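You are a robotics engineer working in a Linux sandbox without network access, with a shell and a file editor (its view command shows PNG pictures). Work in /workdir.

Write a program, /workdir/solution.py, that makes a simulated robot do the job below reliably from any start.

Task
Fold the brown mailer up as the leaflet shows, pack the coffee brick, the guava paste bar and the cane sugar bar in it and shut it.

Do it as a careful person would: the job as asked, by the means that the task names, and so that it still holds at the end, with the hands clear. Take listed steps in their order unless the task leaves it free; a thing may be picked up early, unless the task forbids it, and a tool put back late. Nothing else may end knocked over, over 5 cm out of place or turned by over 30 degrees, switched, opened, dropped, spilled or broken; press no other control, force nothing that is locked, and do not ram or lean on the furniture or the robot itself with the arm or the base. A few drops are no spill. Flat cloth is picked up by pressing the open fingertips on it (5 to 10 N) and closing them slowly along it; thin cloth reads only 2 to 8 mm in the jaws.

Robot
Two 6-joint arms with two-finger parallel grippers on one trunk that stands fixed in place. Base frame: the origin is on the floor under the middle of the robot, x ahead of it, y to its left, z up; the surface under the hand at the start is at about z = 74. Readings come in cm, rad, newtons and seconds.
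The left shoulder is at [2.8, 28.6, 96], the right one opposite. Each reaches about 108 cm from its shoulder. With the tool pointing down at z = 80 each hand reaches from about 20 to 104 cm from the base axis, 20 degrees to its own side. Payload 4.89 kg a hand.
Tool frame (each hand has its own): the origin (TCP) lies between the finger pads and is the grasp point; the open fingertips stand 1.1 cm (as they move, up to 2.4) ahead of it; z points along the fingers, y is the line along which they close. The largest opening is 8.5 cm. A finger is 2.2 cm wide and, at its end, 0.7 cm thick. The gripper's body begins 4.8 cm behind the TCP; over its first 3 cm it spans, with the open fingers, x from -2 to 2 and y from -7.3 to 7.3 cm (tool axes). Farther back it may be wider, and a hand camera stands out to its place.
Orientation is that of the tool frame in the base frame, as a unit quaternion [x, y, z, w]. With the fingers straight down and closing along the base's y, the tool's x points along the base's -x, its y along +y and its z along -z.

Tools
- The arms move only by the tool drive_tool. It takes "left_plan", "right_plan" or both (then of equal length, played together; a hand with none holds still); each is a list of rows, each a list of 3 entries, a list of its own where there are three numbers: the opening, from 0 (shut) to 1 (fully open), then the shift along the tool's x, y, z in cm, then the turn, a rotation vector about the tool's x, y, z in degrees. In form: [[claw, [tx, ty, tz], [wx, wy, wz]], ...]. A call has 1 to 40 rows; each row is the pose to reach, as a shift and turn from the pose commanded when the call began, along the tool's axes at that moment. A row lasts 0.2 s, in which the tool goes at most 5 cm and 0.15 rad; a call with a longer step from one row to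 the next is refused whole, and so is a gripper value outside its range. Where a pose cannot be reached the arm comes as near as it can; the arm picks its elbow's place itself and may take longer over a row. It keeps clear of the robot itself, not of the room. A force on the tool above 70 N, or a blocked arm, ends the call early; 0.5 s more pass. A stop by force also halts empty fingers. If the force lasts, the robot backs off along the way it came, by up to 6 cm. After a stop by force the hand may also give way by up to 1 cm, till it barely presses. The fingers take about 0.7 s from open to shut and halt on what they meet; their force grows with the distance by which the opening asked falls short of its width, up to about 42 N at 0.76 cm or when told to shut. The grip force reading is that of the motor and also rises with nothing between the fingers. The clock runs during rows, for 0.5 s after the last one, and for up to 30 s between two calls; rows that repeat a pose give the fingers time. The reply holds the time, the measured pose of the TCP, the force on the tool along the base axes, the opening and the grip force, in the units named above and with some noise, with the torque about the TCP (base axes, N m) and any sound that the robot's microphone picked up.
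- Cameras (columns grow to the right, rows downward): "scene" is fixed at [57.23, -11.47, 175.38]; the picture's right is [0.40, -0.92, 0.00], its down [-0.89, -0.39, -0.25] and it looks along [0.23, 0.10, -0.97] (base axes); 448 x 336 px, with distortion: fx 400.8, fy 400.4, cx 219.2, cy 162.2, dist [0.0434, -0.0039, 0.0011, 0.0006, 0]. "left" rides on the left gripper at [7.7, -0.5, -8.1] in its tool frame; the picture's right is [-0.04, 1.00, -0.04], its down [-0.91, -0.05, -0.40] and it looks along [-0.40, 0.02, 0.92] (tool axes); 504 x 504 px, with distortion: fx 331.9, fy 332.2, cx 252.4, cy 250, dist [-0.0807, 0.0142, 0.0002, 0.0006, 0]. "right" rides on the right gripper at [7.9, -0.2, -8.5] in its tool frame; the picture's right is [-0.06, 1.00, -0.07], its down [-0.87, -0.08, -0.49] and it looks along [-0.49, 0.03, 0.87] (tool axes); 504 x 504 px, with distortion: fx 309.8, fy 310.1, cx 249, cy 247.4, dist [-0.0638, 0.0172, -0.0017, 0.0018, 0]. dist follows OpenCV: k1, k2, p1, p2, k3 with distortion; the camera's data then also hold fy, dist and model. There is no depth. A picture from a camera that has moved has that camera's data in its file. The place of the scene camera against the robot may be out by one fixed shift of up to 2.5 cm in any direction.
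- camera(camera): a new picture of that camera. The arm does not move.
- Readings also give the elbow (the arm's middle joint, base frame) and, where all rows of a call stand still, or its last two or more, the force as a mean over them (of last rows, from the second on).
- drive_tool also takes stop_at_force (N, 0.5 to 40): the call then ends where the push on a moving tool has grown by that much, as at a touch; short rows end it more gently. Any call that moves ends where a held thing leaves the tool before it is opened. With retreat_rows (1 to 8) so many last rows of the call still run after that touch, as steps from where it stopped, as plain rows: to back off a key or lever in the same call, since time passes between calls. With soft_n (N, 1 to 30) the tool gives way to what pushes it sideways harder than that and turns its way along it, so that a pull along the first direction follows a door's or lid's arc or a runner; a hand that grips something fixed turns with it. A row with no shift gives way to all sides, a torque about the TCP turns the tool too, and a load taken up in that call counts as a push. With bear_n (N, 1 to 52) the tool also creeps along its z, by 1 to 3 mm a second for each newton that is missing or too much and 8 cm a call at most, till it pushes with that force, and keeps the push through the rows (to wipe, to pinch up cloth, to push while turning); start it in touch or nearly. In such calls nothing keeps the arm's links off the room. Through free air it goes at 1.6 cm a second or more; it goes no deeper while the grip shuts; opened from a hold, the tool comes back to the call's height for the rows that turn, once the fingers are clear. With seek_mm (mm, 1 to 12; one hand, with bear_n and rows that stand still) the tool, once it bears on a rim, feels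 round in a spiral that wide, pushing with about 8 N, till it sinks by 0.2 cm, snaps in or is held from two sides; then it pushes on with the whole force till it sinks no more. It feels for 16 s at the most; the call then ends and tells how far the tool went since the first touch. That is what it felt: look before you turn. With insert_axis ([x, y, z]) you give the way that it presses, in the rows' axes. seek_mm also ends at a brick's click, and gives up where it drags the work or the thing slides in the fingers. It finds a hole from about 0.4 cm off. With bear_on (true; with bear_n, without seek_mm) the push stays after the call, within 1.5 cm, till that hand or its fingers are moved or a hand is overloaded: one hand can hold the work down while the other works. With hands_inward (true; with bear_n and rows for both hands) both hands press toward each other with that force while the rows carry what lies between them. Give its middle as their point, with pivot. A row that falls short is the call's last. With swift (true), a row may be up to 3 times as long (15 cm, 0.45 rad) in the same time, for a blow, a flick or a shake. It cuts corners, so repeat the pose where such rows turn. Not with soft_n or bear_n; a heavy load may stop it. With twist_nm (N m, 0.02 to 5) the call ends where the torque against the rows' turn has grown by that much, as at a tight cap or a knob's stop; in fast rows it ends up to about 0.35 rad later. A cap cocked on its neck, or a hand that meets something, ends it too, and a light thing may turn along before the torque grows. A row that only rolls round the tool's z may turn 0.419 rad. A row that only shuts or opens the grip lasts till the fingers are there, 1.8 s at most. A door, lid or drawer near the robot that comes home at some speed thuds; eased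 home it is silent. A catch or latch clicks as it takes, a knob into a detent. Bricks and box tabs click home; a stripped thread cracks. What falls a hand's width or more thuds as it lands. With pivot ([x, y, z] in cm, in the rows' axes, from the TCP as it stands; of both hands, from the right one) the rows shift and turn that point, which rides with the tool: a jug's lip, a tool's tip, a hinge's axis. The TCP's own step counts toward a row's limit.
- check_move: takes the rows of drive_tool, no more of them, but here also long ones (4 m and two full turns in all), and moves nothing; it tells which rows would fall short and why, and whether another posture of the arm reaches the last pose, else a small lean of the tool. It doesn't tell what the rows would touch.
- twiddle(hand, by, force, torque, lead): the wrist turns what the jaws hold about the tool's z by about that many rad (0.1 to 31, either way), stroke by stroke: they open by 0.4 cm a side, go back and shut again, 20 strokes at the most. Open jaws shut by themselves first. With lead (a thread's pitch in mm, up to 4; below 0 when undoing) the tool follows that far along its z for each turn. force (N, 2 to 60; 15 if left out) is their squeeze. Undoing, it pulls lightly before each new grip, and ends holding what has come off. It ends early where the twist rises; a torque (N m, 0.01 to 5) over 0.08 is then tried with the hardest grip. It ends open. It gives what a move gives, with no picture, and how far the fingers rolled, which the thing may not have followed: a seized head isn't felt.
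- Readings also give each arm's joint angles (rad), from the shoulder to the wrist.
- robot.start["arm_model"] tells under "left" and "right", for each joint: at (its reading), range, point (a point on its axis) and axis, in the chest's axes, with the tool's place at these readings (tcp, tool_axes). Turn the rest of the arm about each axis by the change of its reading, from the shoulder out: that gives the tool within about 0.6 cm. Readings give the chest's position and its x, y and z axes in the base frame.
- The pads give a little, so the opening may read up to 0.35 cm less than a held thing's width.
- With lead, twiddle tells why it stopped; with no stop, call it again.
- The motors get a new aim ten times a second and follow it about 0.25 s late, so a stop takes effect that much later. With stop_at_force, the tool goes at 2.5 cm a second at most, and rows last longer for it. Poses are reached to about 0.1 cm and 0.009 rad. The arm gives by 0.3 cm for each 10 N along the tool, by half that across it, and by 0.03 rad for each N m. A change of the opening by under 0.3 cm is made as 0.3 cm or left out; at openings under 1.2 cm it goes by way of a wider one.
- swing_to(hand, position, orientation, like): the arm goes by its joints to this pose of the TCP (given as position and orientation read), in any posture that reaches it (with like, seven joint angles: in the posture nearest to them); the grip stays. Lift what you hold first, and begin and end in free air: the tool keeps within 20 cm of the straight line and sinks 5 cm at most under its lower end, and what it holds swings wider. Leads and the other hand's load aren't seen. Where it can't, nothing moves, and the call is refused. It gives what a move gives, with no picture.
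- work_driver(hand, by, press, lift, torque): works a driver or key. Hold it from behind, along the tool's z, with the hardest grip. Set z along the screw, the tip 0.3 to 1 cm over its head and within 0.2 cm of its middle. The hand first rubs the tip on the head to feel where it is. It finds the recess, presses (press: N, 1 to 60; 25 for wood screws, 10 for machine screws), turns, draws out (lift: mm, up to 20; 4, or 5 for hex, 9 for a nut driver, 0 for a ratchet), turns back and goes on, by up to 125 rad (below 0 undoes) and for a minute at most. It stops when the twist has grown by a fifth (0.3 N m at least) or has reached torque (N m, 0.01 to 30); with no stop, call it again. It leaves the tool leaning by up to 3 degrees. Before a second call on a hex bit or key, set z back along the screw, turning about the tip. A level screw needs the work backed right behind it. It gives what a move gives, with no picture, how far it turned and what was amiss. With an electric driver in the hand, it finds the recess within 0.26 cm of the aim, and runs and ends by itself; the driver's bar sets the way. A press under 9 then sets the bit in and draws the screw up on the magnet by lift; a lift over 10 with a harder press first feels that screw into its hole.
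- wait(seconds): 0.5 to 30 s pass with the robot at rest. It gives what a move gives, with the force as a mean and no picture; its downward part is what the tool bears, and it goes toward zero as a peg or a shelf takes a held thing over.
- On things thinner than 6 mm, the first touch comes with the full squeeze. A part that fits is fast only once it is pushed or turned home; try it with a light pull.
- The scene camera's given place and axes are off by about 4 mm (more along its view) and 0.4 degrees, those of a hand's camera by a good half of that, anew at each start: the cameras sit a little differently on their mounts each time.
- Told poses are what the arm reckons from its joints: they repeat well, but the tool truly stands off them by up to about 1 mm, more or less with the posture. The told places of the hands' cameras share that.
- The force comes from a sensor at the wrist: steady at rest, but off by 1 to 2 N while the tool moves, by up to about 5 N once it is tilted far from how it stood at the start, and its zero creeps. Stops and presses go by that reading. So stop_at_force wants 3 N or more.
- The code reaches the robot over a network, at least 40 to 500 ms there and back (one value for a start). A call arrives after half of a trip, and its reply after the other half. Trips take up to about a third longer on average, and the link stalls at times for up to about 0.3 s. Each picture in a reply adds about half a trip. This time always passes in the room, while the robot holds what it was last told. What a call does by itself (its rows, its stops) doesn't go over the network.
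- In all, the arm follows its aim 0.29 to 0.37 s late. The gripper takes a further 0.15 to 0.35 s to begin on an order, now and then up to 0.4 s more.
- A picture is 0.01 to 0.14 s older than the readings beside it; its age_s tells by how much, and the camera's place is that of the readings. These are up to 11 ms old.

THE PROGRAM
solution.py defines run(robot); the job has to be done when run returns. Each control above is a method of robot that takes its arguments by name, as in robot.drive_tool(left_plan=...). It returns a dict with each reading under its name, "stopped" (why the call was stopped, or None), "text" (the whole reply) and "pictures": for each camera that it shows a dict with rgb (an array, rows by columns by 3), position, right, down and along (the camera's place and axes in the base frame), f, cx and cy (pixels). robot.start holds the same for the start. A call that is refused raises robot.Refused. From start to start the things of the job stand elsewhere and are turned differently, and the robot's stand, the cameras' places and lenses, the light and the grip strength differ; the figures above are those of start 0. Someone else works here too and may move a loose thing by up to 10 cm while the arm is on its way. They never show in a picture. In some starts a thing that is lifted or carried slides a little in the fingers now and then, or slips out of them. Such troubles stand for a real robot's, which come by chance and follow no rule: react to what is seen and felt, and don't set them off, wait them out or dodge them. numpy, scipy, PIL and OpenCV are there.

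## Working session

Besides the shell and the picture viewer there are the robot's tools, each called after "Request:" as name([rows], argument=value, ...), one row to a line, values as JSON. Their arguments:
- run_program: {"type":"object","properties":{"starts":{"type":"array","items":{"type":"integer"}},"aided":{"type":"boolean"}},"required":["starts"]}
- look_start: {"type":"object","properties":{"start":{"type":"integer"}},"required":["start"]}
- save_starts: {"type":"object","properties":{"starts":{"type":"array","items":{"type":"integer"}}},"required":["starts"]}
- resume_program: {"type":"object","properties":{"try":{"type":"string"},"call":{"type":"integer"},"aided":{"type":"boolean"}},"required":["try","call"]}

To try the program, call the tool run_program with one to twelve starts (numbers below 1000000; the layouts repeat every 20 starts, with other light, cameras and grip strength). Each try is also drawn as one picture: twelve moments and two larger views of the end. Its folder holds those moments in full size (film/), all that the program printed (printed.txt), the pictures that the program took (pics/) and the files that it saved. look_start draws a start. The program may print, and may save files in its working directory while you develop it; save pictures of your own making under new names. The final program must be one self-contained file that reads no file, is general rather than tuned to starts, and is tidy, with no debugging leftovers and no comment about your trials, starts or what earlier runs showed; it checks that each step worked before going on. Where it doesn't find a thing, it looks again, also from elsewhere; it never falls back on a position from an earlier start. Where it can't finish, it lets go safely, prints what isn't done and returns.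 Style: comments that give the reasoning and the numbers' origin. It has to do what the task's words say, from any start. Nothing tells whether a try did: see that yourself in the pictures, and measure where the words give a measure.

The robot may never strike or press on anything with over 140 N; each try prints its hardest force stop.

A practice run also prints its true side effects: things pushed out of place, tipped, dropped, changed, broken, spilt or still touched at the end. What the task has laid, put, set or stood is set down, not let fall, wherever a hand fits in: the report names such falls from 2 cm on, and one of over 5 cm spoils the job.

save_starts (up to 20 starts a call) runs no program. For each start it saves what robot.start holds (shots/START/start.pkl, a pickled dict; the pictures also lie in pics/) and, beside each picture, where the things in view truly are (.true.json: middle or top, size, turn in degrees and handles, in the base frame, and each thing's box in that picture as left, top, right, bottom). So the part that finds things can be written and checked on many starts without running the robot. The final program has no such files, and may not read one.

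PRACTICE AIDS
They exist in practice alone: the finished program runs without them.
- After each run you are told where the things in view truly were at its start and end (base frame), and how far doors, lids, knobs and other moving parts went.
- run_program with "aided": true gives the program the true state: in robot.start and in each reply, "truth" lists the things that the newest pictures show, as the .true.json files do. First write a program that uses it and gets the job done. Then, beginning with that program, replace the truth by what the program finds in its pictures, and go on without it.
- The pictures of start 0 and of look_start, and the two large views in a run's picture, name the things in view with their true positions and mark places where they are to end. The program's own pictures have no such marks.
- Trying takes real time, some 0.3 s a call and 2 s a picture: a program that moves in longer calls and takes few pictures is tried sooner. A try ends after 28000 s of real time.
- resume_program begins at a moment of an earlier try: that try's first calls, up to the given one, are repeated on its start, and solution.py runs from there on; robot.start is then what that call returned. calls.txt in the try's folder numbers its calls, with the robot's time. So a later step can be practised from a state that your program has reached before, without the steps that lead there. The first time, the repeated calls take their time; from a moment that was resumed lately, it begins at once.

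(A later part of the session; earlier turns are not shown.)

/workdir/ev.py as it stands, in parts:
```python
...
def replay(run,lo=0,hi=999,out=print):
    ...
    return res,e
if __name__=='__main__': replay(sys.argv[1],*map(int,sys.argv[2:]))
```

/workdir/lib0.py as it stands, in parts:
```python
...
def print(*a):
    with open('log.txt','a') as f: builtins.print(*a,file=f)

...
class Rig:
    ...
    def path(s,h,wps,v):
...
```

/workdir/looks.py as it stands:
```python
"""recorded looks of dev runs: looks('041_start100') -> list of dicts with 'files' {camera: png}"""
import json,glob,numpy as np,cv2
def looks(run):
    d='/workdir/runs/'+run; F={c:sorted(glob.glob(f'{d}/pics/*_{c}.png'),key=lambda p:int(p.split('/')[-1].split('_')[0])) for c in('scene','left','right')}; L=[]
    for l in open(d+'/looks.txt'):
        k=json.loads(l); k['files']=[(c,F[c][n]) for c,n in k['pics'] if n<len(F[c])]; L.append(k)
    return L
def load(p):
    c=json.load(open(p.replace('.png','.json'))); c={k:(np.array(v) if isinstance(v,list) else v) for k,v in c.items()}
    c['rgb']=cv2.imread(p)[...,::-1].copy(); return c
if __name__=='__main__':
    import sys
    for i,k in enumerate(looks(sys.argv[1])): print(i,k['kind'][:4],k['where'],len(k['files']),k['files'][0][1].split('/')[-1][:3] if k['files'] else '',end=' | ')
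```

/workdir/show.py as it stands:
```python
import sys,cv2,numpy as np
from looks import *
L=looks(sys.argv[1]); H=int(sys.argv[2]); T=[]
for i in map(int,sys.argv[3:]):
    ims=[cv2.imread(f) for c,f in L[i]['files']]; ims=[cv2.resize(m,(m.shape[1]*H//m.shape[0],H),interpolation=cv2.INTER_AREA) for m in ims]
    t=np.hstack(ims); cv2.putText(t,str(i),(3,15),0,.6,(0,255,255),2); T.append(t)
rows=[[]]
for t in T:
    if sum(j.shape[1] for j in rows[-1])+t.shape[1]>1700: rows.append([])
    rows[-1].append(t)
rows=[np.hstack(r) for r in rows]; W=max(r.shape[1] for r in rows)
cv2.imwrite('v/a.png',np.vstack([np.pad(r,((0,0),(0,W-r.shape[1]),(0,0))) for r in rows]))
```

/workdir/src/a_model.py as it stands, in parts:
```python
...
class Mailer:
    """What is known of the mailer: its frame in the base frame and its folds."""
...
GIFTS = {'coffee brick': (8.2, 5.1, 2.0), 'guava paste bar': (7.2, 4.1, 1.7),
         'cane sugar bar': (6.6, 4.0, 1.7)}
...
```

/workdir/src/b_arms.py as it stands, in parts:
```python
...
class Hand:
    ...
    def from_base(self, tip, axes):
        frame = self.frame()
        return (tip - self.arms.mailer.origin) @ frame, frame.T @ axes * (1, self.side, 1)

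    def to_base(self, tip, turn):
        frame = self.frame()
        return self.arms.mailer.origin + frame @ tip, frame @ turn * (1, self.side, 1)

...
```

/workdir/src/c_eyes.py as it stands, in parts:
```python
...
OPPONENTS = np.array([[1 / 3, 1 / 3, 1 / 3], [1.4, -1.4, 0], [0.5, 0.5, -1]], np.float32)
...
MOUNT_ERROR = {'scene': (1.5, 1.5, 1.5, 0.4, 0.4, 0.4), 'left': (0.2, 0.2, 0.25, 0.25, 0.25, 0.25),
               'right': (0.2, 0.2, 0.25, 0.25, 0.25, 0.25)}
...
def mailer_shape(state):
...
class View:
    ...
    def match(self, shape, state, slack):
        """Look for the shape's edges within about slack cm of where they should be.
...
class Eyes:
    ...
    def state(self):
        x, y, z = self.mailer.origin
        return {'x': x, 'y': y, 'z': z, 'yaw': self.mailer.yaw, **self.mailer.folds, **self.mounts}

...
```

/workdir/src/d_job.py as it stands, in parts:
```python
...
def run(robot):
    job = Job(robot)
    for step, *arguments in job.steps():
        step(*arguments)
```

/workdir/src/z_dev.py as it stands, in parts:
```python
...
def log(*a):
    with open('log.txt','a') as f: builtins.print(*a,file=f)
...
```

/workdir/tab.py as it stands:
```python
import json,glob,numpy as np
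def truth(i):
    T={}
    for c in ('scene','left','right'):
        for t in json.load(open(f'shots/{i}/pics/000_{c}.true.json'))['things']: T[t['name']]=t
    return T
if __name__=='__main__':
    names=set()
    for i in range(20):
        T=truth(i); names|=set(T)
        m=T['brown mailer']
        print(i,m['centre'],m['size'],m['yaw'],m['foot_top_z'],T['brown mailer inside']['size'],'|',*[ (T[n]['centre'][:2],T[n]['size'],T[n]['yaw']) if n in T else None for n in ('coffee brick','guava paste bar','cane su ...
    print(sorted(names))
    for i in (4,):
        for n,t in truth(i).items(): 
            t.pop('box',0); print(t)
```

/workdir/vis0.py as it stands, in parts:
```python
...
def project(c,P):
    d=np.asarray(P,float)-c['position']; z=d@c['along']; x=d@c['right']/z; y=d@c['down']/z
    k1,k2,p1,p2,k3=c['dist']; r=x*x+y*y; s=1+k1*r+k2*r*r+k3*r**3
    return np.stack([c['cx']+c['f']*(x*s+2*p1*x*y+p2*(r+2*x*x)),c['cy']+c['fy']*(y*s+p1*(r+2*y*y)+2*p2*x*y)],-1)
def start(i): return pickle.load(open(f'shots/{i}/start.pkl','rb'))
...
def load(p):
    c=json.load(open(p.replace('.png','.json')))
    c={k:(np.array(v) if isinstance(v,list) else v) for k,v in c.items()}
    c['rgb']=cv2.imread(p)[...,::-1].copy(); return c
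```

View /workdir/v/a.png

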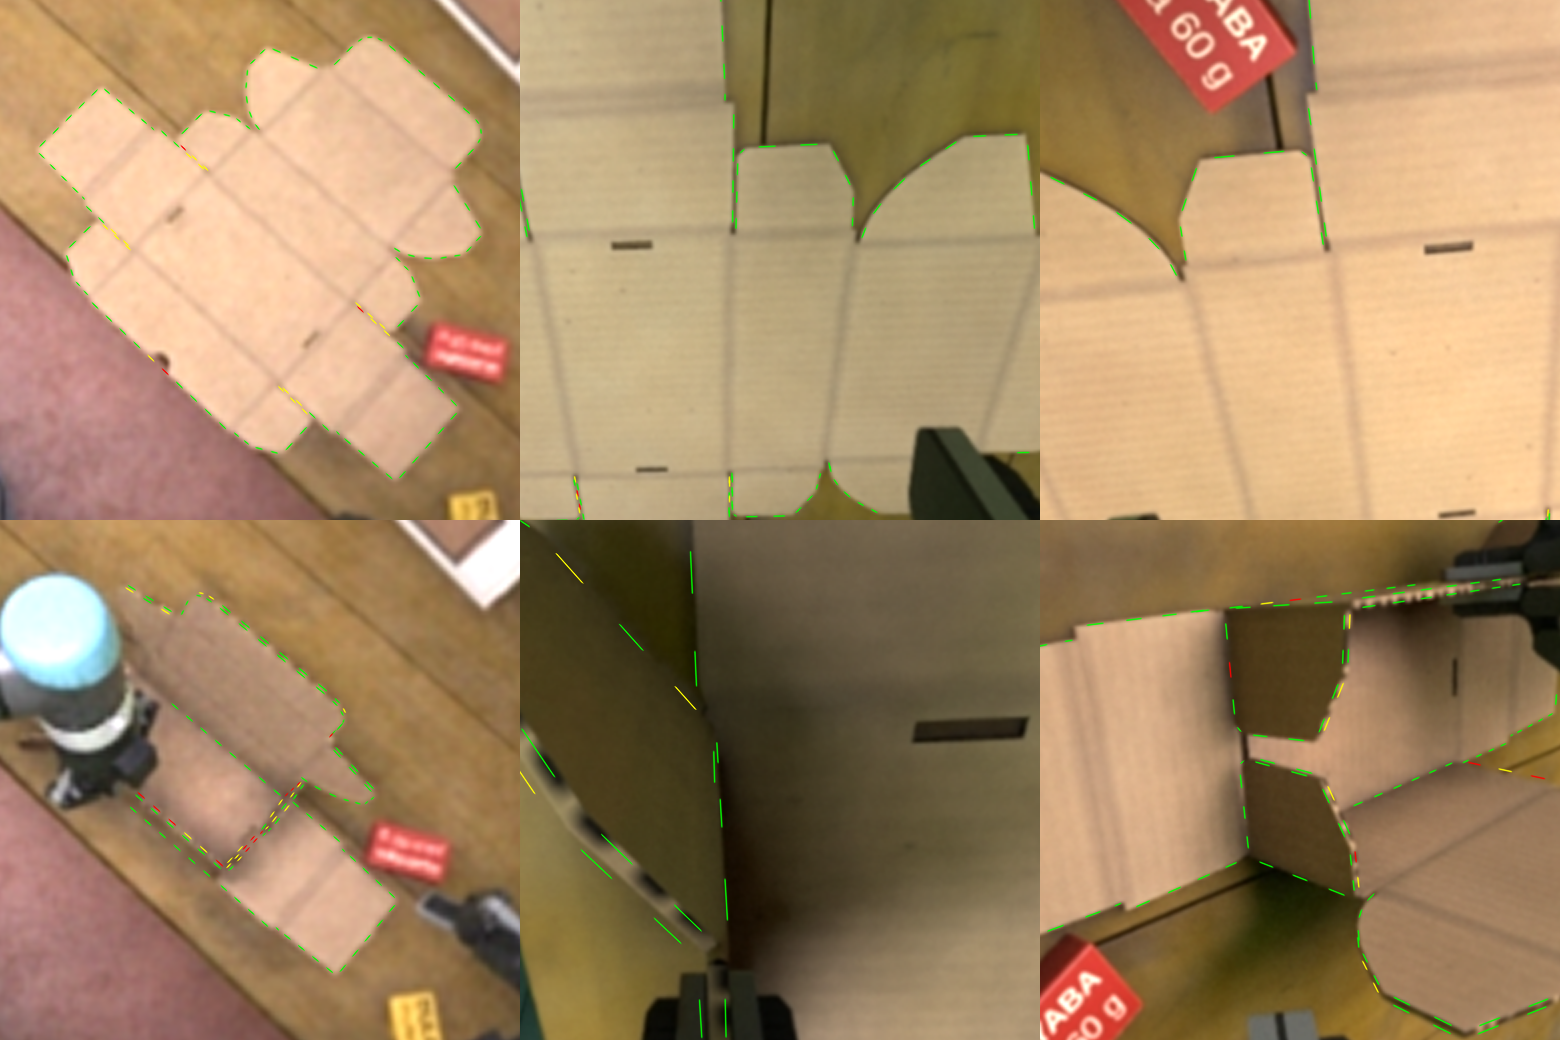

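```bash
cd /workdir; cat > evall.py <<'E'
import sys,glob
from ev import *
from multiprocessing import Pool
def one(run):
    try: res,e=replay(run,out=lambda *a:0)
    except Exception as x: return run+' EXC '+repr(x)
    r=res[1:]; D=np.array([[*x[2],x[3]] for x in r]); s='%s n%d blank s%.2f d%.1f | cal s%.2f z%.2f | mean %.2f %.2f max %.2f %.2f y%.1f smin %.2f'%(run.replace('start',''),len(r),res[0][5],np.hypot(*res[0][2][:2]),r[0][5],D[0,2],*D.mean(0)[:2],*abs(D).max(0)[[0,1,3]],min(x[5] for x in r))
    for i,w,d,dy,df,sh,t in r:
        b=['%s%+.0f'%(n,v) for n,v in df.items() if abs(v)>(2 if n in('back','lid') else 7)]
        if np.hypot(*d[:2])>.27 or abs(dy)>1: b.append('pose %.2f %.2f %.1f'%(*d[:2],dy))
        if b: s+='\n     %d %s s%.2f %s'%(i,w,sh,' '.join(b))
    return s
if __name__=='__main__':
    for s in Pool(2).imap(one,[p.split('/')[-1] for a in sys.argv[1:] for p in sorted(glob.glob('runs/'+a+'*'))]): print(s)
E
time python evall.py 039 040 041
```

```text
039_100 n3 blank s0.74 d1.0 | cal s0.83 z0.09 | mean -0.04 0.07 max 0.07 0.09 y0.2 smin 0.78
039_103 n11 blank s0.76 d1.5 | cal s0.78 z-0.02 | mean 0.08 -0.67 max 0.27 7.15 y31.1 smin 0.13
     8 raise_front:22 s0.22 pose 0.13 -0.19 -3.1
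     9 raise_front:30 s0.13 pose 0.27 -7.15 31.1
039_104 n19 blank s0.72 d0.8 | cal s0.81 z0.08 | mean 0.02 -0.00 max 0.15 0.10 y0.5 smin 0.38
039_106 n4 blank s0.77 d0.8 | cal s0.81 z0.12 | mean -0.01 -0.02 max 0.01 0.05 y0.2 smin 0.70
039_109 n5 blank s0.76 d0.9 | cal s0.80 z0.05 | mean -0.10 0.02 max 0.11 0.05 y0.4 smin 0.74
039_111 n19 blank s0.75 d2.6 | cal s0.80 z0.12 | mean 0.05 0.00 max 0.12 0.10 y0.3 smin 0.36
     5 crease_back:25 s0.67 back-2
039_113 n4 blank s0.72 d1.3 | cal s0.81 z0.08 | mean 0.03 -0.01 max 0.08 0.03 y0.3 smin 0.71
039_119 n4 blank s0.78 d1.5 | cal s0.81 z0.16 | mean -0.07 -0.03 max 0.09 0.06 y0.3 smin 0.68
040_100 n8 blank s0.74 d1.0 | cal s0.83 z0.08 | mean 0.07 -0.57 max 0.61 4.73 y21.7 smin 0.15
     10 raise_front:30 s0.15 pose 0.61 -4.73 -21.7
040_104 n6 blank s0.72 d0.8 | cal s0.81 z0.07 | mean 0.01 0.02 max 0.04 0.04 y0.3 smin 0.65
040_106 n6 blank s0.76 d0.8 | cal s0.81 z0.12 | mean 0.01 0.01 max 0.02 0.05 y0.3 smin 0.64
040_107 n8 blank s0.75 d0.9 | cal s0.81 z0.13 | mean 0.09 -0.78 max 0.85 6.28 y26.5 smin 0.11
     10 raise_front:30 s0.11 pose 0.85 -6.28 26.5
040_109 n10 blank s0.76 d0.9 | cal s0.80 z0.06 | mean 0.02 -0.01 max 0.16 0.07 y0.4 smin 0.51
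040_111 n4 blank s0.75 d2.6 | cal s0.81 z0.11 | mean 0.07 0.00 max 0.09 0.04 y0.3 smin 0.73
040_113 n12 blank s0.72 d1.3 | cal s0.81 z0.09 | mean 0.02 0.01 max 0.11 0.08 y0.4 smin 0.51
040_119 n10 blank s0.78 d1.5 | cal s0.81 z0.16 | mean -0.06 -0.04 max 0.12 0.13 y0.6 smin 0.37
     9 fold_ear:16 s0.44 back+77
     10 fold_ear:16 s0.44 back+54
041_100 n34 blank s0.74 d1.0 | cal s0.83 z0.08 | mean 0.05 -0.03 max 0.19 0.09 y0.6 smin 0.58
     46 shut_lid:41 s0.62 lid-3
041_104 n32 blank s0.72 d0.8 | cal s0.81 z0.06 | mean 0.02 -0.01 max 0.13 0.10 y0.4 smin 0.59
     9 raise_back:33 s0.64 back ear-+9
041_106 n32 blank s0.76 d0.8 | cal s0.81 z0.12 | mean 0.03 -0.05 max 0.13 0.11 y0.5 smin 0.55
     9 raise_back:33 s0.65 back ear++28
041_107 n34 blank s0.75 d0.9 | cal s0.81 z0.13 | mean 0.03 -0.03 max 0.13 0.18 y0.5 smin 0.57
041_111 n32 blank s0.75 d2.6 | cal s0.81 z0.12 | mean 0.04 -0.03 max 0.15 0.20 y0.3 smin 0.54
     42 shut_lid:41 s0.58 lid-2
041_119 n24 blank s0.78 d1.5 | cal s0.81 z0.16 | mean -0.04 -0.03 max 0.11 0.08 y0.5 smin 0.50
real	1m55.334s
user	3m37.731s
sys	0m6.205s
```

```bash
cd /workdir && cat > /tmp/r.py <<'E'
import sys; sys.path.insert(0,'/workdir')
from ev import *
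import collections
acc=collections.defaultdict(list)
for run in '039_start103 039_start109 039_start113 041_start100 041_start104 041_start106 041_start107 041_start111 041_start119'.split():
    res,e=replay(run,99,0,out=lambda *a:0); st=e.state(); st['z']-=res[1][2][2]
    mounts = {(name, part): error for name, errors in MOUNT_ERROR.items() for part, error in enumerate(errors)}
    st=e.state(); sh=mailer_shape(st); m=e.mailer
    print(run[-3:],np.round([st[c,k] for c in('left','right') for k in range(6)],2))
    for v in e.surveys[1:]:
        ch,w,n,f,o,s=v.match(sh,st,.12); P=m.from_base(sh.edges[ch]); d=P[:,1]-P[:,0]; out=np.c_[d[:,1],-d[:,0],0*d[:,0]]; out/=np.linalg.norm(out,axis=1)[:,None]
        g=((v.project(m.to_base(P.mean(1)+.01*out),st)[0]-v.project(sh.middles[ch],st)[0])*n).sum(1)*100
        for p,a,b,c in zip(P.mean(1),o,g,f):
            if c>.4 and p[2]>.2: acc[round(abs(p[0]),1),round(p[1],1)].append(a/b)
print(' '.join('(%.0f,%.0f)%+.0f'%(*k,100*np.median(v)) for k,v in sorted(acc.items(),key=lambda x:x[0][::-1]) if len(v)>8))
E
python /tmp/r.py; cat > /tmp/c.py <<'E'
import sys; sys.path.insert(0,'/workdir')
from ev import *
import vis0,glob,json
from tab import truth
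A={n:[] for n in GIFTS}; TB=[]
for d in glob.glob('shots/*'):
    i=int(d.split('/')[1]); c=vis0.start(i)['pictures']['scene']; T={t['name']:t for t in json.load(open(f'shots/{i}/pics/000_scene.true.json'))['things']}; t=T['brown mailer']; m=Mailer(t['centre'],t['yaw'])
    def col(P):
        uv=vis0.project(c,P).astype(np.float32); return np.log(cv2.remap(c['rgb'],uv[None],None,1)[0]+12.)@OPPONENTS.T
    g=np.mgrid[-1:1:7j,-1:1:7j].reshape(2,-1).T; card=np.median(col(m.to_base(np.c_[g*(7,9)+(0,5),0*g[:,0]])),0)
    TB.append(np.median(col(np.c_[g*(6,35)+(t['centre'][0]+15,0),0*g[:,0]+74]),0)-card)
    for n in GIFTS:
        if n in T:
            l,tp,r,b=T[n]['box']; p=c['rgb'][(tp+b)//2-3:(tp+b)//2+4,(l+r)//2-3:(l+r)//2+4].reshape(-1,3)
            if len(p): A[n].append(np.median(np.log(p+12.)@OPPONENTS.T,0)-card)
for n,v in {**A,'table':TB}.items(): print(n,len(v),'\n',np.percentile(v,[3,15,50,85,97],axis=0).T.round(2))
E
python /tmp/c.py
```

```text
103 [-0.11  0.29 -0.36  0.08  0.04 -0.38  0.04 -0.07 -0.27 -0.01  0.07 -0.25]
109 [-0.04  0.12  0.16 -0.12 -0.15  0.14 -0.27 -0.05  0.2   0.13  0.05  0.28]
113 [ 0.23 -0.2  -0.04 -0.07  0.01 -0.37 -0.02  0.24  0.59 -0.    0.18  0.04]
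100 [ 0.    0.07  0.42  0.14 -0.14  0.05  0.11  0.07 -0.23  0.24  0.07 -0.19]
104 [ 0.16  0.1   0.05  0.1   0.13  0.08 -0.17  0.03  0.06  0.07  0.13 -0.02]
106 [-0.14  0.11 -0.01 -0.28 -0.   -0.4   0.27  0.13  0.21 -0.1   0.04 -0.11]
107 [-0.21 -0.13  0.2   0.02 -0.07  0.04 -0.15 -0.16  0.03 -0.06 -0.33  0.14]
111 [-0.31  0.01  0.51 -0.1  -0.29 -0.2  -0.05 -0.03 -0.22  0.12 -0.11  0.12]
119 [ 0.38 -0.08  0.23  0.15 -0.17  0.38 -0.01  0.04  0.07 -0.21 -0.32  0.26]
(1,-12)-2 (3,-12)-2 (4,-12)-2 (6,-12)-2 (8,-12)-4 (10,-11)+1 (11,-11)+3 (12,-11)+3 (13,-10)+1 (14,-9)+0 (14,-9)-1 (14,-7)-1 (14,-7)-1 (14,-6)-1 (10,-6)-3 (11,-6)-4 (13,-6)-2 (10,-5)-4 (12,-5)-2 (13,-5)-0 (15,-5)+2 (16,-5)-1 (17,-5)+1 (19,-5)+2 (19,-5)+3 (20,-5)+3 (22,-5)+3 (23,-4)-4 (23,-2)-5 (23,0)+4 (23,2)-4 (23,4)-5 (22,5)+3 (19,5)+2 (20,5)+2 (17,5)+1 (19,5)+2 (16,5)-0 (10,5)-5 (12,5)-3 (13,5)-1 (15,5)+2 (10,6)-2 (11,6)-2 (13,6)-1 (14,6)+0 (14,7)-0 (14,7)-0 (14,9)-1 (14,9)-1 (13,10)-0 (12,11)+2 (11,11)+2 (10,11)+1 (9,12)+4 (10,12)+5 (10,13)+5 (12,13)+1 (12,13)+1 (12,14)+1 (13,14)-0 (13,16)+1 (14,17)+0 (14,18)+1 (13,19)-1 (11,20)+2 (11,20)+1 (9,21)+3 (9,21)+5 (8,23)+2 (8,23)+2 (8,24)+2 (8,24)+2 (8,26)-1 (7,27)-3 (6,27)-0 (1,27)+2 (1,27)+2 (3,27)+2 (3,27)+1 (5,27)+2 (5,27)+2Traceback (most recent call last):
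  File "/tmp/c.py", line 14, in <module>
    l,tp,r,b=T[n]['box']; p=c['rgb'][(tp+b)//2-3:(tp+b)//2+4,(l+r)//2-3:(l+r)//2+4].reshape(-1,3)
             ~~~~^^^^^^^
KeyError: 'box'
```

```bash
cd /workdir && wc -l src/*.py && cat src/a_model.py
```

```text
  178 src/a_model.py
  228 src/b_arms.py
  354 src/c_eyes.py
  717 src/d_job.py
   96 src/z_dev.py
 1573 total
"""Fold a die-cut mailer with two arms, pack three gifts in it and shut it.

Lengths are in cm, angles in degrees, forces in N.

The mailer's frame has its origin on the table under the middle of the base, x along
the base's long side, y toward the lid and z up. The blank is symmetric in x, so every
path is written for a hand on the +x side and mirrored for the other one.

Two traits of the card shape all the moves. A fresh crease is stiff up to about 25
degrees and soft once broken, and it then keeps only about 0.55 of the largest angle
it has seen. So a panel that is to stand square by itself is bent to some 160 degrees.
And the blank weighs next to nothing, so one hand holds it whenever the other pushes.
"""
import cv2
import numpy as np
from scipy.spatial.transform import Rotation

# ---------------------------------------------------------------------------- geometry

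UP = np.array([0.0, 0.0, 1.0])


def vec(*values):
    return np.array(values, float)


def sind(angle):
    return np.sin(np.radians(angle))


def cosd(angle):
    return np.cos(np.radians(angle))


def tand(angle):
    return np.tan(np.radians(angle))


def rot(degrees):
    """Matrix of a rotation vector."""
    return cv2.Rodrigues(np.radians(np.asarray(degrees, float)))[0]


def rx(angle):
    return rot((angle, 0, 0))


def ry(angle):
    return rot((0, angle, 0))


def rz(angle):
    return rot((0, 0, angle))


def wrap(angle, period=360):
    return (angle + period / 2) % period - period / 2


def sweep(first, last, step):
    """Evenly spaced values from first to last, at most step apart."""
    return np.linspace(first, last, int(np.ceil(abs(last - first) / step)) + 1)


# -------------------------------------------------------------------------- the mailer

# The die's measures on the flat blank, as the hand cameras show them.
CARD = 0.3          # thickness; the creases turn about the middle of it
WALL_Y = 5.15       # creases of the front and back walls
SIDE_X = 9.33       # creases of the outer side walls
FRONT_END = -11.68  # free edge of the front wall
LID_Y = 11.72       # crease between back wall and lid
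TUCK_Y = 21.63      # crease between lid and tuck flap
INNER_X = 16.51     # crease between a side wall's narrow top and its inner wall
FLAP_END = 22.85    # free edge of an inner wall


def die():
    """Panels, parents first: name -> (parent, point on crease, crease axis, outline).

    Side panels end in '+' or '-'. Outlines run anticlockwise, and a positive fold
    lifts a panel toward the inside of the box.
    """
    def whole(half):
        return half + [(-x, y) for x, y in half[::-1]]

    panels = {
        'base': (None, (0, 0), (1, 0), whole([(SIDE_X, -WALL_Y), (SIDE_X, WALL_Y)])),
        'front': ('base', (0, -WALL_Y), (-1, 0), whole([(9, FRONT_END), (9, -WALL_Y)])),
        'back': ('base', (0, WALL_Y), (1, 0), whole([(9, WALL_Y), (9, LID_Y)])),
        'lid': ('back', (0, LID_Y), (1, 0), whole([(8.22, LID_Y), (8.22, TUCK_Y)])),
        'tuck': ('lid', (0, TUCK_Y), (1, 0), whole(
            [(7.75, TUCK_Y), (7.75, 25.4), (7.5, 26.4), (6.75, 27.17), (5.7, 27.45)])),
    }
    ear = [(9, 5.45), (13.4, 5.5), (13.75, 5.9), (13.75, 9.85), (11.25, 11.25), (9, 11.45)]
    sides = {
        'outer': ('base', [(SIDE_X, -5.28), (15.84, -5.28), (15.84, 5.28), (SIDE_X, 5.28)]),
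        'top': ('outer', [(15.84, -4.87), (INNER_X, -4.87), (INNER_X, 4.87), (15.84, 4.87)]),
        'inner': ('top', [(INNER_X, -4.87), (FLAP_END, -4.55), (FLAP_END, 4.55), (INNER_X, 4.87)]),
        'front ear': ('front', [(x, -y) for x, y in ear[::-1]]),
        'back ear': ('back', ear),
        'wing': ('lid', [(8.22, 11.9), (9.6, 12.2), (10.9, 12.9), (12.2, 14), (13.8, 16.1),
                         (13.8, 19), (8.22, 20.9)]),
    }
    for sign, tag in ((1, '+'), (-1, '-')):
        for name, (parent, outline) in sides.items():
            panels[name + tag] = (parent + tag if parent in sides else parent,
                                  (sign * outline[0][0], 0), (0, -sign),
                                  [(sign * x, y) for x, y in outline][::sign])
    return panels


PANELS = die()


def frames(folds):
    """For each panel, the turn and shift that take it from flat to the given folds."""
    placed = {None: (np.eye(3), np.zeros(3))}
    for name, (parent, point, axis, _) in PANELS.items():
        turn, shift = placed[parent]
        angle = folds.get(name, 0)
        if angle:
            fold, pivot = rot(vec(*axis, 0) * angle), vec(*point, CARD / 2)
            turn, shift = turn @ fold, turn @ (pivot - fold @ pivot) + shift
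        placed[name] = (turn, shift)
    return placed


def spot(folds, panel, x, y, depth=0.0):
    """Where the blank's point x, y gets to; depth counts from mid-card to the inside."""
    turn, shift = frames(folds)[panel]
    return turn @ vec(x, y, CARD / 2 + depth) + shift


class Mailer:
    """What is known of the mailer: its frame in the base frame and its folds."""

    def __init__(self, origin, yaw, folds=()):
        self.origin = np.array(origin, float)
        self.yaw = yaw
        self.folds = dict.fromkeys(PANELS, 0.0)
        self.folds.update(folds)

    def to_base(self, points):
        return np.asarray(points) @ rz(self.yaw).T + self.origin

    def from_base(self, points):
        return (np.asarray(points) - self.origin) @ rz(self.yaw)

    def faces_robot(self):
        """True with the front wall toward the robot and the lid away from it."""
        return sind(self.yaw) < 0

    def room(self, points, back):
        """How far points stay off the open blank, which reaches to y = back."""
        x, y, _ = self.from_base(points).T
        flaps = np.maximum(abs(x) - FLAP_END - 1, abs(y) - 5.3)
        return np.minimum(flaps, np.max([abs(x) - 14, -14 - y, y - back], axis=0)).min()


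# Usual length, width and thickness of the gifts; each may differ by some percent.
GIFTS = {'coffee brick': (8.2, 5.1, 2.0), 'guava paste bar': (7.2, 4.1, 1.7),
         'cane sugar bar': (6.6, 4.0, 1.7)}


class Gift:
    """A gift lying flat: the middle of its underside, the heading of its length, its size."""

    def __init__(self, name, foot, yaw, size):
        self.name, self.foot, self.yaw, self.size = name, vec(*foot), yaw, vec(*size)
        self.width = size[1]

    def outline(self):
        """The corners and the middles of the sides of its top, in the base frame."""
        ring = [(1, -1), (1, 0), (1, 1), (0, 1), (-1, 1), (-1, 0), (-1, -1), (0, -1)]
        return np.array([(x / 2, y / 2, 1) for x, y in ring]) * self.size @ rz(self.yaw).T + self.foot
```

```bash
cd /workdir && cat src/b_arms.py
```

```text
# ---------------------------------------------------------------------------- the arms

OPEN = 8.5
MOST_ROWS = 40
# Fingers down and closing along x, the hand's camera on the front side.
DOWN = np.array([[0.0, -1, 0], [-1, 0, 0], [0, 0, -1]])
# From the arm model: upper arm and forearm add up to 81.7 cm, and the elbow stays bent.
SHOULDER = {'left': vec(6, 42, 96), 'right': vec(6, -42, 96)}
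LONGEST = 80.3


class Hindered(Exception):
    """A step did not do what it should; the text says what was seen or felt."""


def tool(lean=0.0, twist=0.0, pitch=0.0):
    """Orientation with the wrist leaning out to the hand's side and pitched to the front.

    A twist of 90 puts the camera on the outer side, one of -90 on the inner side.
    """
    return rx(pitch) @ ry(lean) @ rz(twist) @ DOWN


def ahead(gap):
    """How far the fingertips stand ahead of the TCP: they swing on 5.75 cm links,
    which gives the stated 1.1 cm when open and 2.4 cm when shut."""
    return np.sqrt(5.75 ** 2 - (gap / 2 - 0.55) ** 2) - 3.3


def standoff(turn, normal):
    """Reach of the shut tips along a normal: a block of 2.2 x 1.4 cm, rounded by 0.4 cm."""
    return 0.4 + 0.7 * abs(normal @ turn[:, 0]) + 0.3 * abs(normal @ turn[:, 1])


def contact(folds, panel, x, y, turn, gap=0.0, off=0.0):
    """Waypoint that sets the fingertip on the outside of a panel at the blank's x, y."""
    out = -frames(folds)[panel][0][:, 2]
    centre = spot(folds, panel, x, y, -CARD / 2) + out * (off + standoff(turn, out))
    return centre + 0.4 * turn[:, 2], turn, gap


def legal_steps(first, last):
    """The poses up to last, split so that no row exceeds 5 cm or 8.6 degrees."""
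    shift = last[0] - first[0]
    swing = Rotation.from_matrix(first[1].T @ last[1]).as_rotvec(degrees=True)
    count = int(max(np.linalg.norm(shift) / 4.9, np.linalg.norm(swing) / 8.4)) + 1
    return [(first[0] + shift * part, first[1] @ rot(swing * part), last[2])
            for part in np.arange(1, count + 1) / count]


class Hand:
    """One hand, steered in the mailer's frame, mirrored so that its own side is +x.

    A waypoint is (middle of the fingertips, orientation, gap). Entries that are left
    out or None stay as they are.
    """

    def __init__(self, arms, name):
        self.arms, self.name, self.other = arms, name, None
        self.gap = min(self.width(), OPEN)
        self.tcp, self.axes = self.measured()
        self.leave = None   # while the hand holds the mailer: how to let go of it
        self.bearing = -UP

    @property
    def side(self):
        return 1 if (self.name == 'right') == self.arms.mailer.faces_robot() else -1

    def own(self, panel):
        return panel + ('+' if self.side > 0 else '-')

    def frame(self):
        return rz(self.arms.mailer.yaw) * (self.side, 1, 1)

    def measured(self):
        reading = self.arms.reading
        return (np.array(reading[self.name + '_position']),
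                Rotation.from_quat(reading[self.name + '_orientation']).as_matrix())

    def width(self):
        return self.arms.reading[self.name + '_finger_gap']

    def force(self):
        return np.array(self.arms.reading[self.name + '_ft_force']) @ self.frame()

    def from_base(self, tip, axes):
        frame = self.frame()
        return (tip - self.arms.mailer.origin) @ frame, frame.T @ axes * (1, self.side, 1)

    def to_base(self, tip, turn):
        frame = self.frame()
        return self.arms.mailer.origin + frame @ tip, frame @ turn * (1, self.side, 1)

    def aim(self):
        """Commanded place of the fingertips and orientation."""
        return self.from_base(self.tcp + self.axes[:, 2] * ahead(self.gap), self.axes)

    def tip(self):
        """Measured place of the fingertips."""
        tcp, axes = self.measured()
        return self.from_base(tcp + axes[:, 2] * ahead(self.gap), axes)[0]

    def stretch(self, tip, axes):
        """How far a base-frame pose lies beyond the arm's reach; negative within it.

        The last two axes cross 26 cm behind the tips, 13.4 cm beside the arm's plane
        and 10 cm from the end of the forearm.
        """
        wrist = tip - 26 * axes[:, 2] - SHOULDER[self.name]
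        offset = np.sign(SHOULDER[self.name][1]) * np.arcsin(min(1, 13.4 / np.hypot(*wrist[:2])))
        normal = rz(np.degrees(np.arctan2(wrist[1], wrist[0]) + offset))[:, 1]
        link = np.cross(axes[:, 2], normal)
        end = wrist - 10 * link / np.linalg.norm(link)
        return np.linalg.norm(end - normal * (end @ normal)) - LONGEST

    def eased(self, tip, axes):
        """Lean the wrist toward the shoulder as far as it takes to reach the pose."""
        for _ in range(12):
            excess = self.stretch(tip, axes)
            if excess < 0.02:
                break
            axis = np.cross(axes[:, 2], tip - SHOULDER[self.name])
            axes = rot(axis / np.linalg.norm(axis) * min(2 * excess, 6)) @ axes
        return axes

    def poses(self, waypoints, speed):
        """Cut a path into one base-frame pose for each row of 0.2 s."""
        (tip, turn), gap = self.aim(), self.gap
        poses = [(self.tcp, self.axes, gap)]
        for waypoint in waypoints:
            goal = [now if new is None else new
                    for now, new in zip((tip, turn, gap), (*waypoint, None, None, None))]
            shift = np.asarray(goal[0], float) - tip
            swing = Rotation.from_matrix(turn.T @ goal[1]).as_rotvec(degrees=True)
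            count = max(1, int(np.ceil(max(np.linalg.norm(shift) / (0.2 * speed),
                                           np.linalg.norm(swing) / 7.4) - 1e-6)))
            for part in np.arange(1, count + 1) / count:
                point, axes = self.to_base(tip + shift * part, turn @ rot(swing * part))
                axes, opening = self.eased(point, axes), gap + (goal[2] - gap) * part
                poses += legal_steps(poses[-1], (point - axes[:, 2] * ahead(opening), axes, opening))
            tip, turn, gap = tip + shift, goal[1], goal[2]
        return poses[1:]

    def row(self, pose):
        tcp, axes, gap = pose
        swing = Rotation.from_matrix(self.axes.T @ axes).as_rotvec(degrees=True)
        return [float(np.clip(gap / OPEN, 0, 1)), ((tcp - self.tcp) @ self.axes).tolist(),
                swing.tolist()]

    def distance(self, pose):
        """How far a pose is from the commanded one, two degrees counting as 1 cm."""
        _, shift, swing = self.row(pose)
        return np.linalg.norm(shift) + np.linalg.norm(swing) / 2

    def go(self, waypoints, speed=15, **options):
        return self.arms.go({self: waypoints}, speed, **options)

    def shift(self, by, speed=15, **options):
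        return self.go([(self.aim()[0] + by,)], speed, **options)

    def set_gap(self, gap):
        """Open or shut with the tips in place, and give the fingers time to get there."""
        self.go([(None, None, part) for part in sweep(self.gap, gap, 1.0)[1:]] or [()], dwell=3)

    def bear(self, force, slant=0):
        """Press down from a little above, and keep pressing after the call."""
        self.bearing = rx(-slant) @ -UP
        axis = (self.frame() @ self.bearing @ self.axes).tolist()
        self.go([()], dwell=6, bear_n=force, insert_axis=axis, bear_on=True)

    def lift_off(self):
        """End a press. The aim lay up to 2 cm under the card, so first the arm relaxes."""
        self.go([(self.aim()[0] - self.bearing * rise,) for rise in (0.3, 0.7, 1.1, 1.5, 2, 2.6, 3.4)])
        self.tcp, self.axes = self.measured()


class Arms:
    """Plays the paths of one or both hands and keeps the newest reading."""

    def __init__(self, robot, mailer):
        self.robot, self.mailer, self.reading = robot, mailer, robot.start
        self.clicks = 0
        self.left, self.right = self.hands = Hand(self, 'left'), Hand(self, 'right')
        self.left.other, self.right.other = self.right, self.left

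    def wait(self, seconds):
        self.reading = self.robot.wait(seconds=seconds)

    def go(self, paths, speed=15, dwell=0, **options):
        """Move along the waypoints in paths[hand]. True if a touch ended the move."""
        plans = {hand: hand.poses(path, speed) for hand, path in paths.items()}
        count = max(map(len, plans.values())) + dwell
        for plan in plans.values():
            plan += plan[-1:] * (count - len(plan))
        done = 0
        while done < count:
            end = min(count, done + MOST_ROWS)
            rows = {hand.name + '_plan': [hand.row(pose) for pose in plan[done:end]]
                    for hand, plan in plans.items()}
            try:
                self.reading = self.robot.drive_tool(**rows, **options)
            except self.robot.Refused as refusal:
                raise Hindered(f'a move was refused ({refusal})') from None
            stopped, text = self.reading['stopped'], self.reading['text']
            self.clicks += text.count('click')
            for hand, plan in plans.items():
                hand.tcp, hand.axes, hand.gap = plan[end - 1]
            # After a stop, a press or a row that fell short, the aim is where the hand is.
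            short = 'out of reach' in text
            for hand in self.hands:
                if stopped or hand in plans and (short or 'bear_n' in options):
                    hand.tcp, hand.axes = hand.measured()
            if short:
                raise Hindered('a pose was out of reach')
            if stopped and 'left the tool' in stopped:
                # This is also reported when a push ends, so carry on from the nearest
                # row. Steps that carry something check the finger gap themselves.
                done = min(range(done, end), key=lambda row: sum(
                    hand.distance(plan[row]) for hand, plan in plans.items()))
            elif stopped:
                if 'stop_at_force' not in options or 'limit' in stopped or 'blocked' in stopped:
                    raise Hindered(stopped)
                return True
            else:
                done = end
        return False
```

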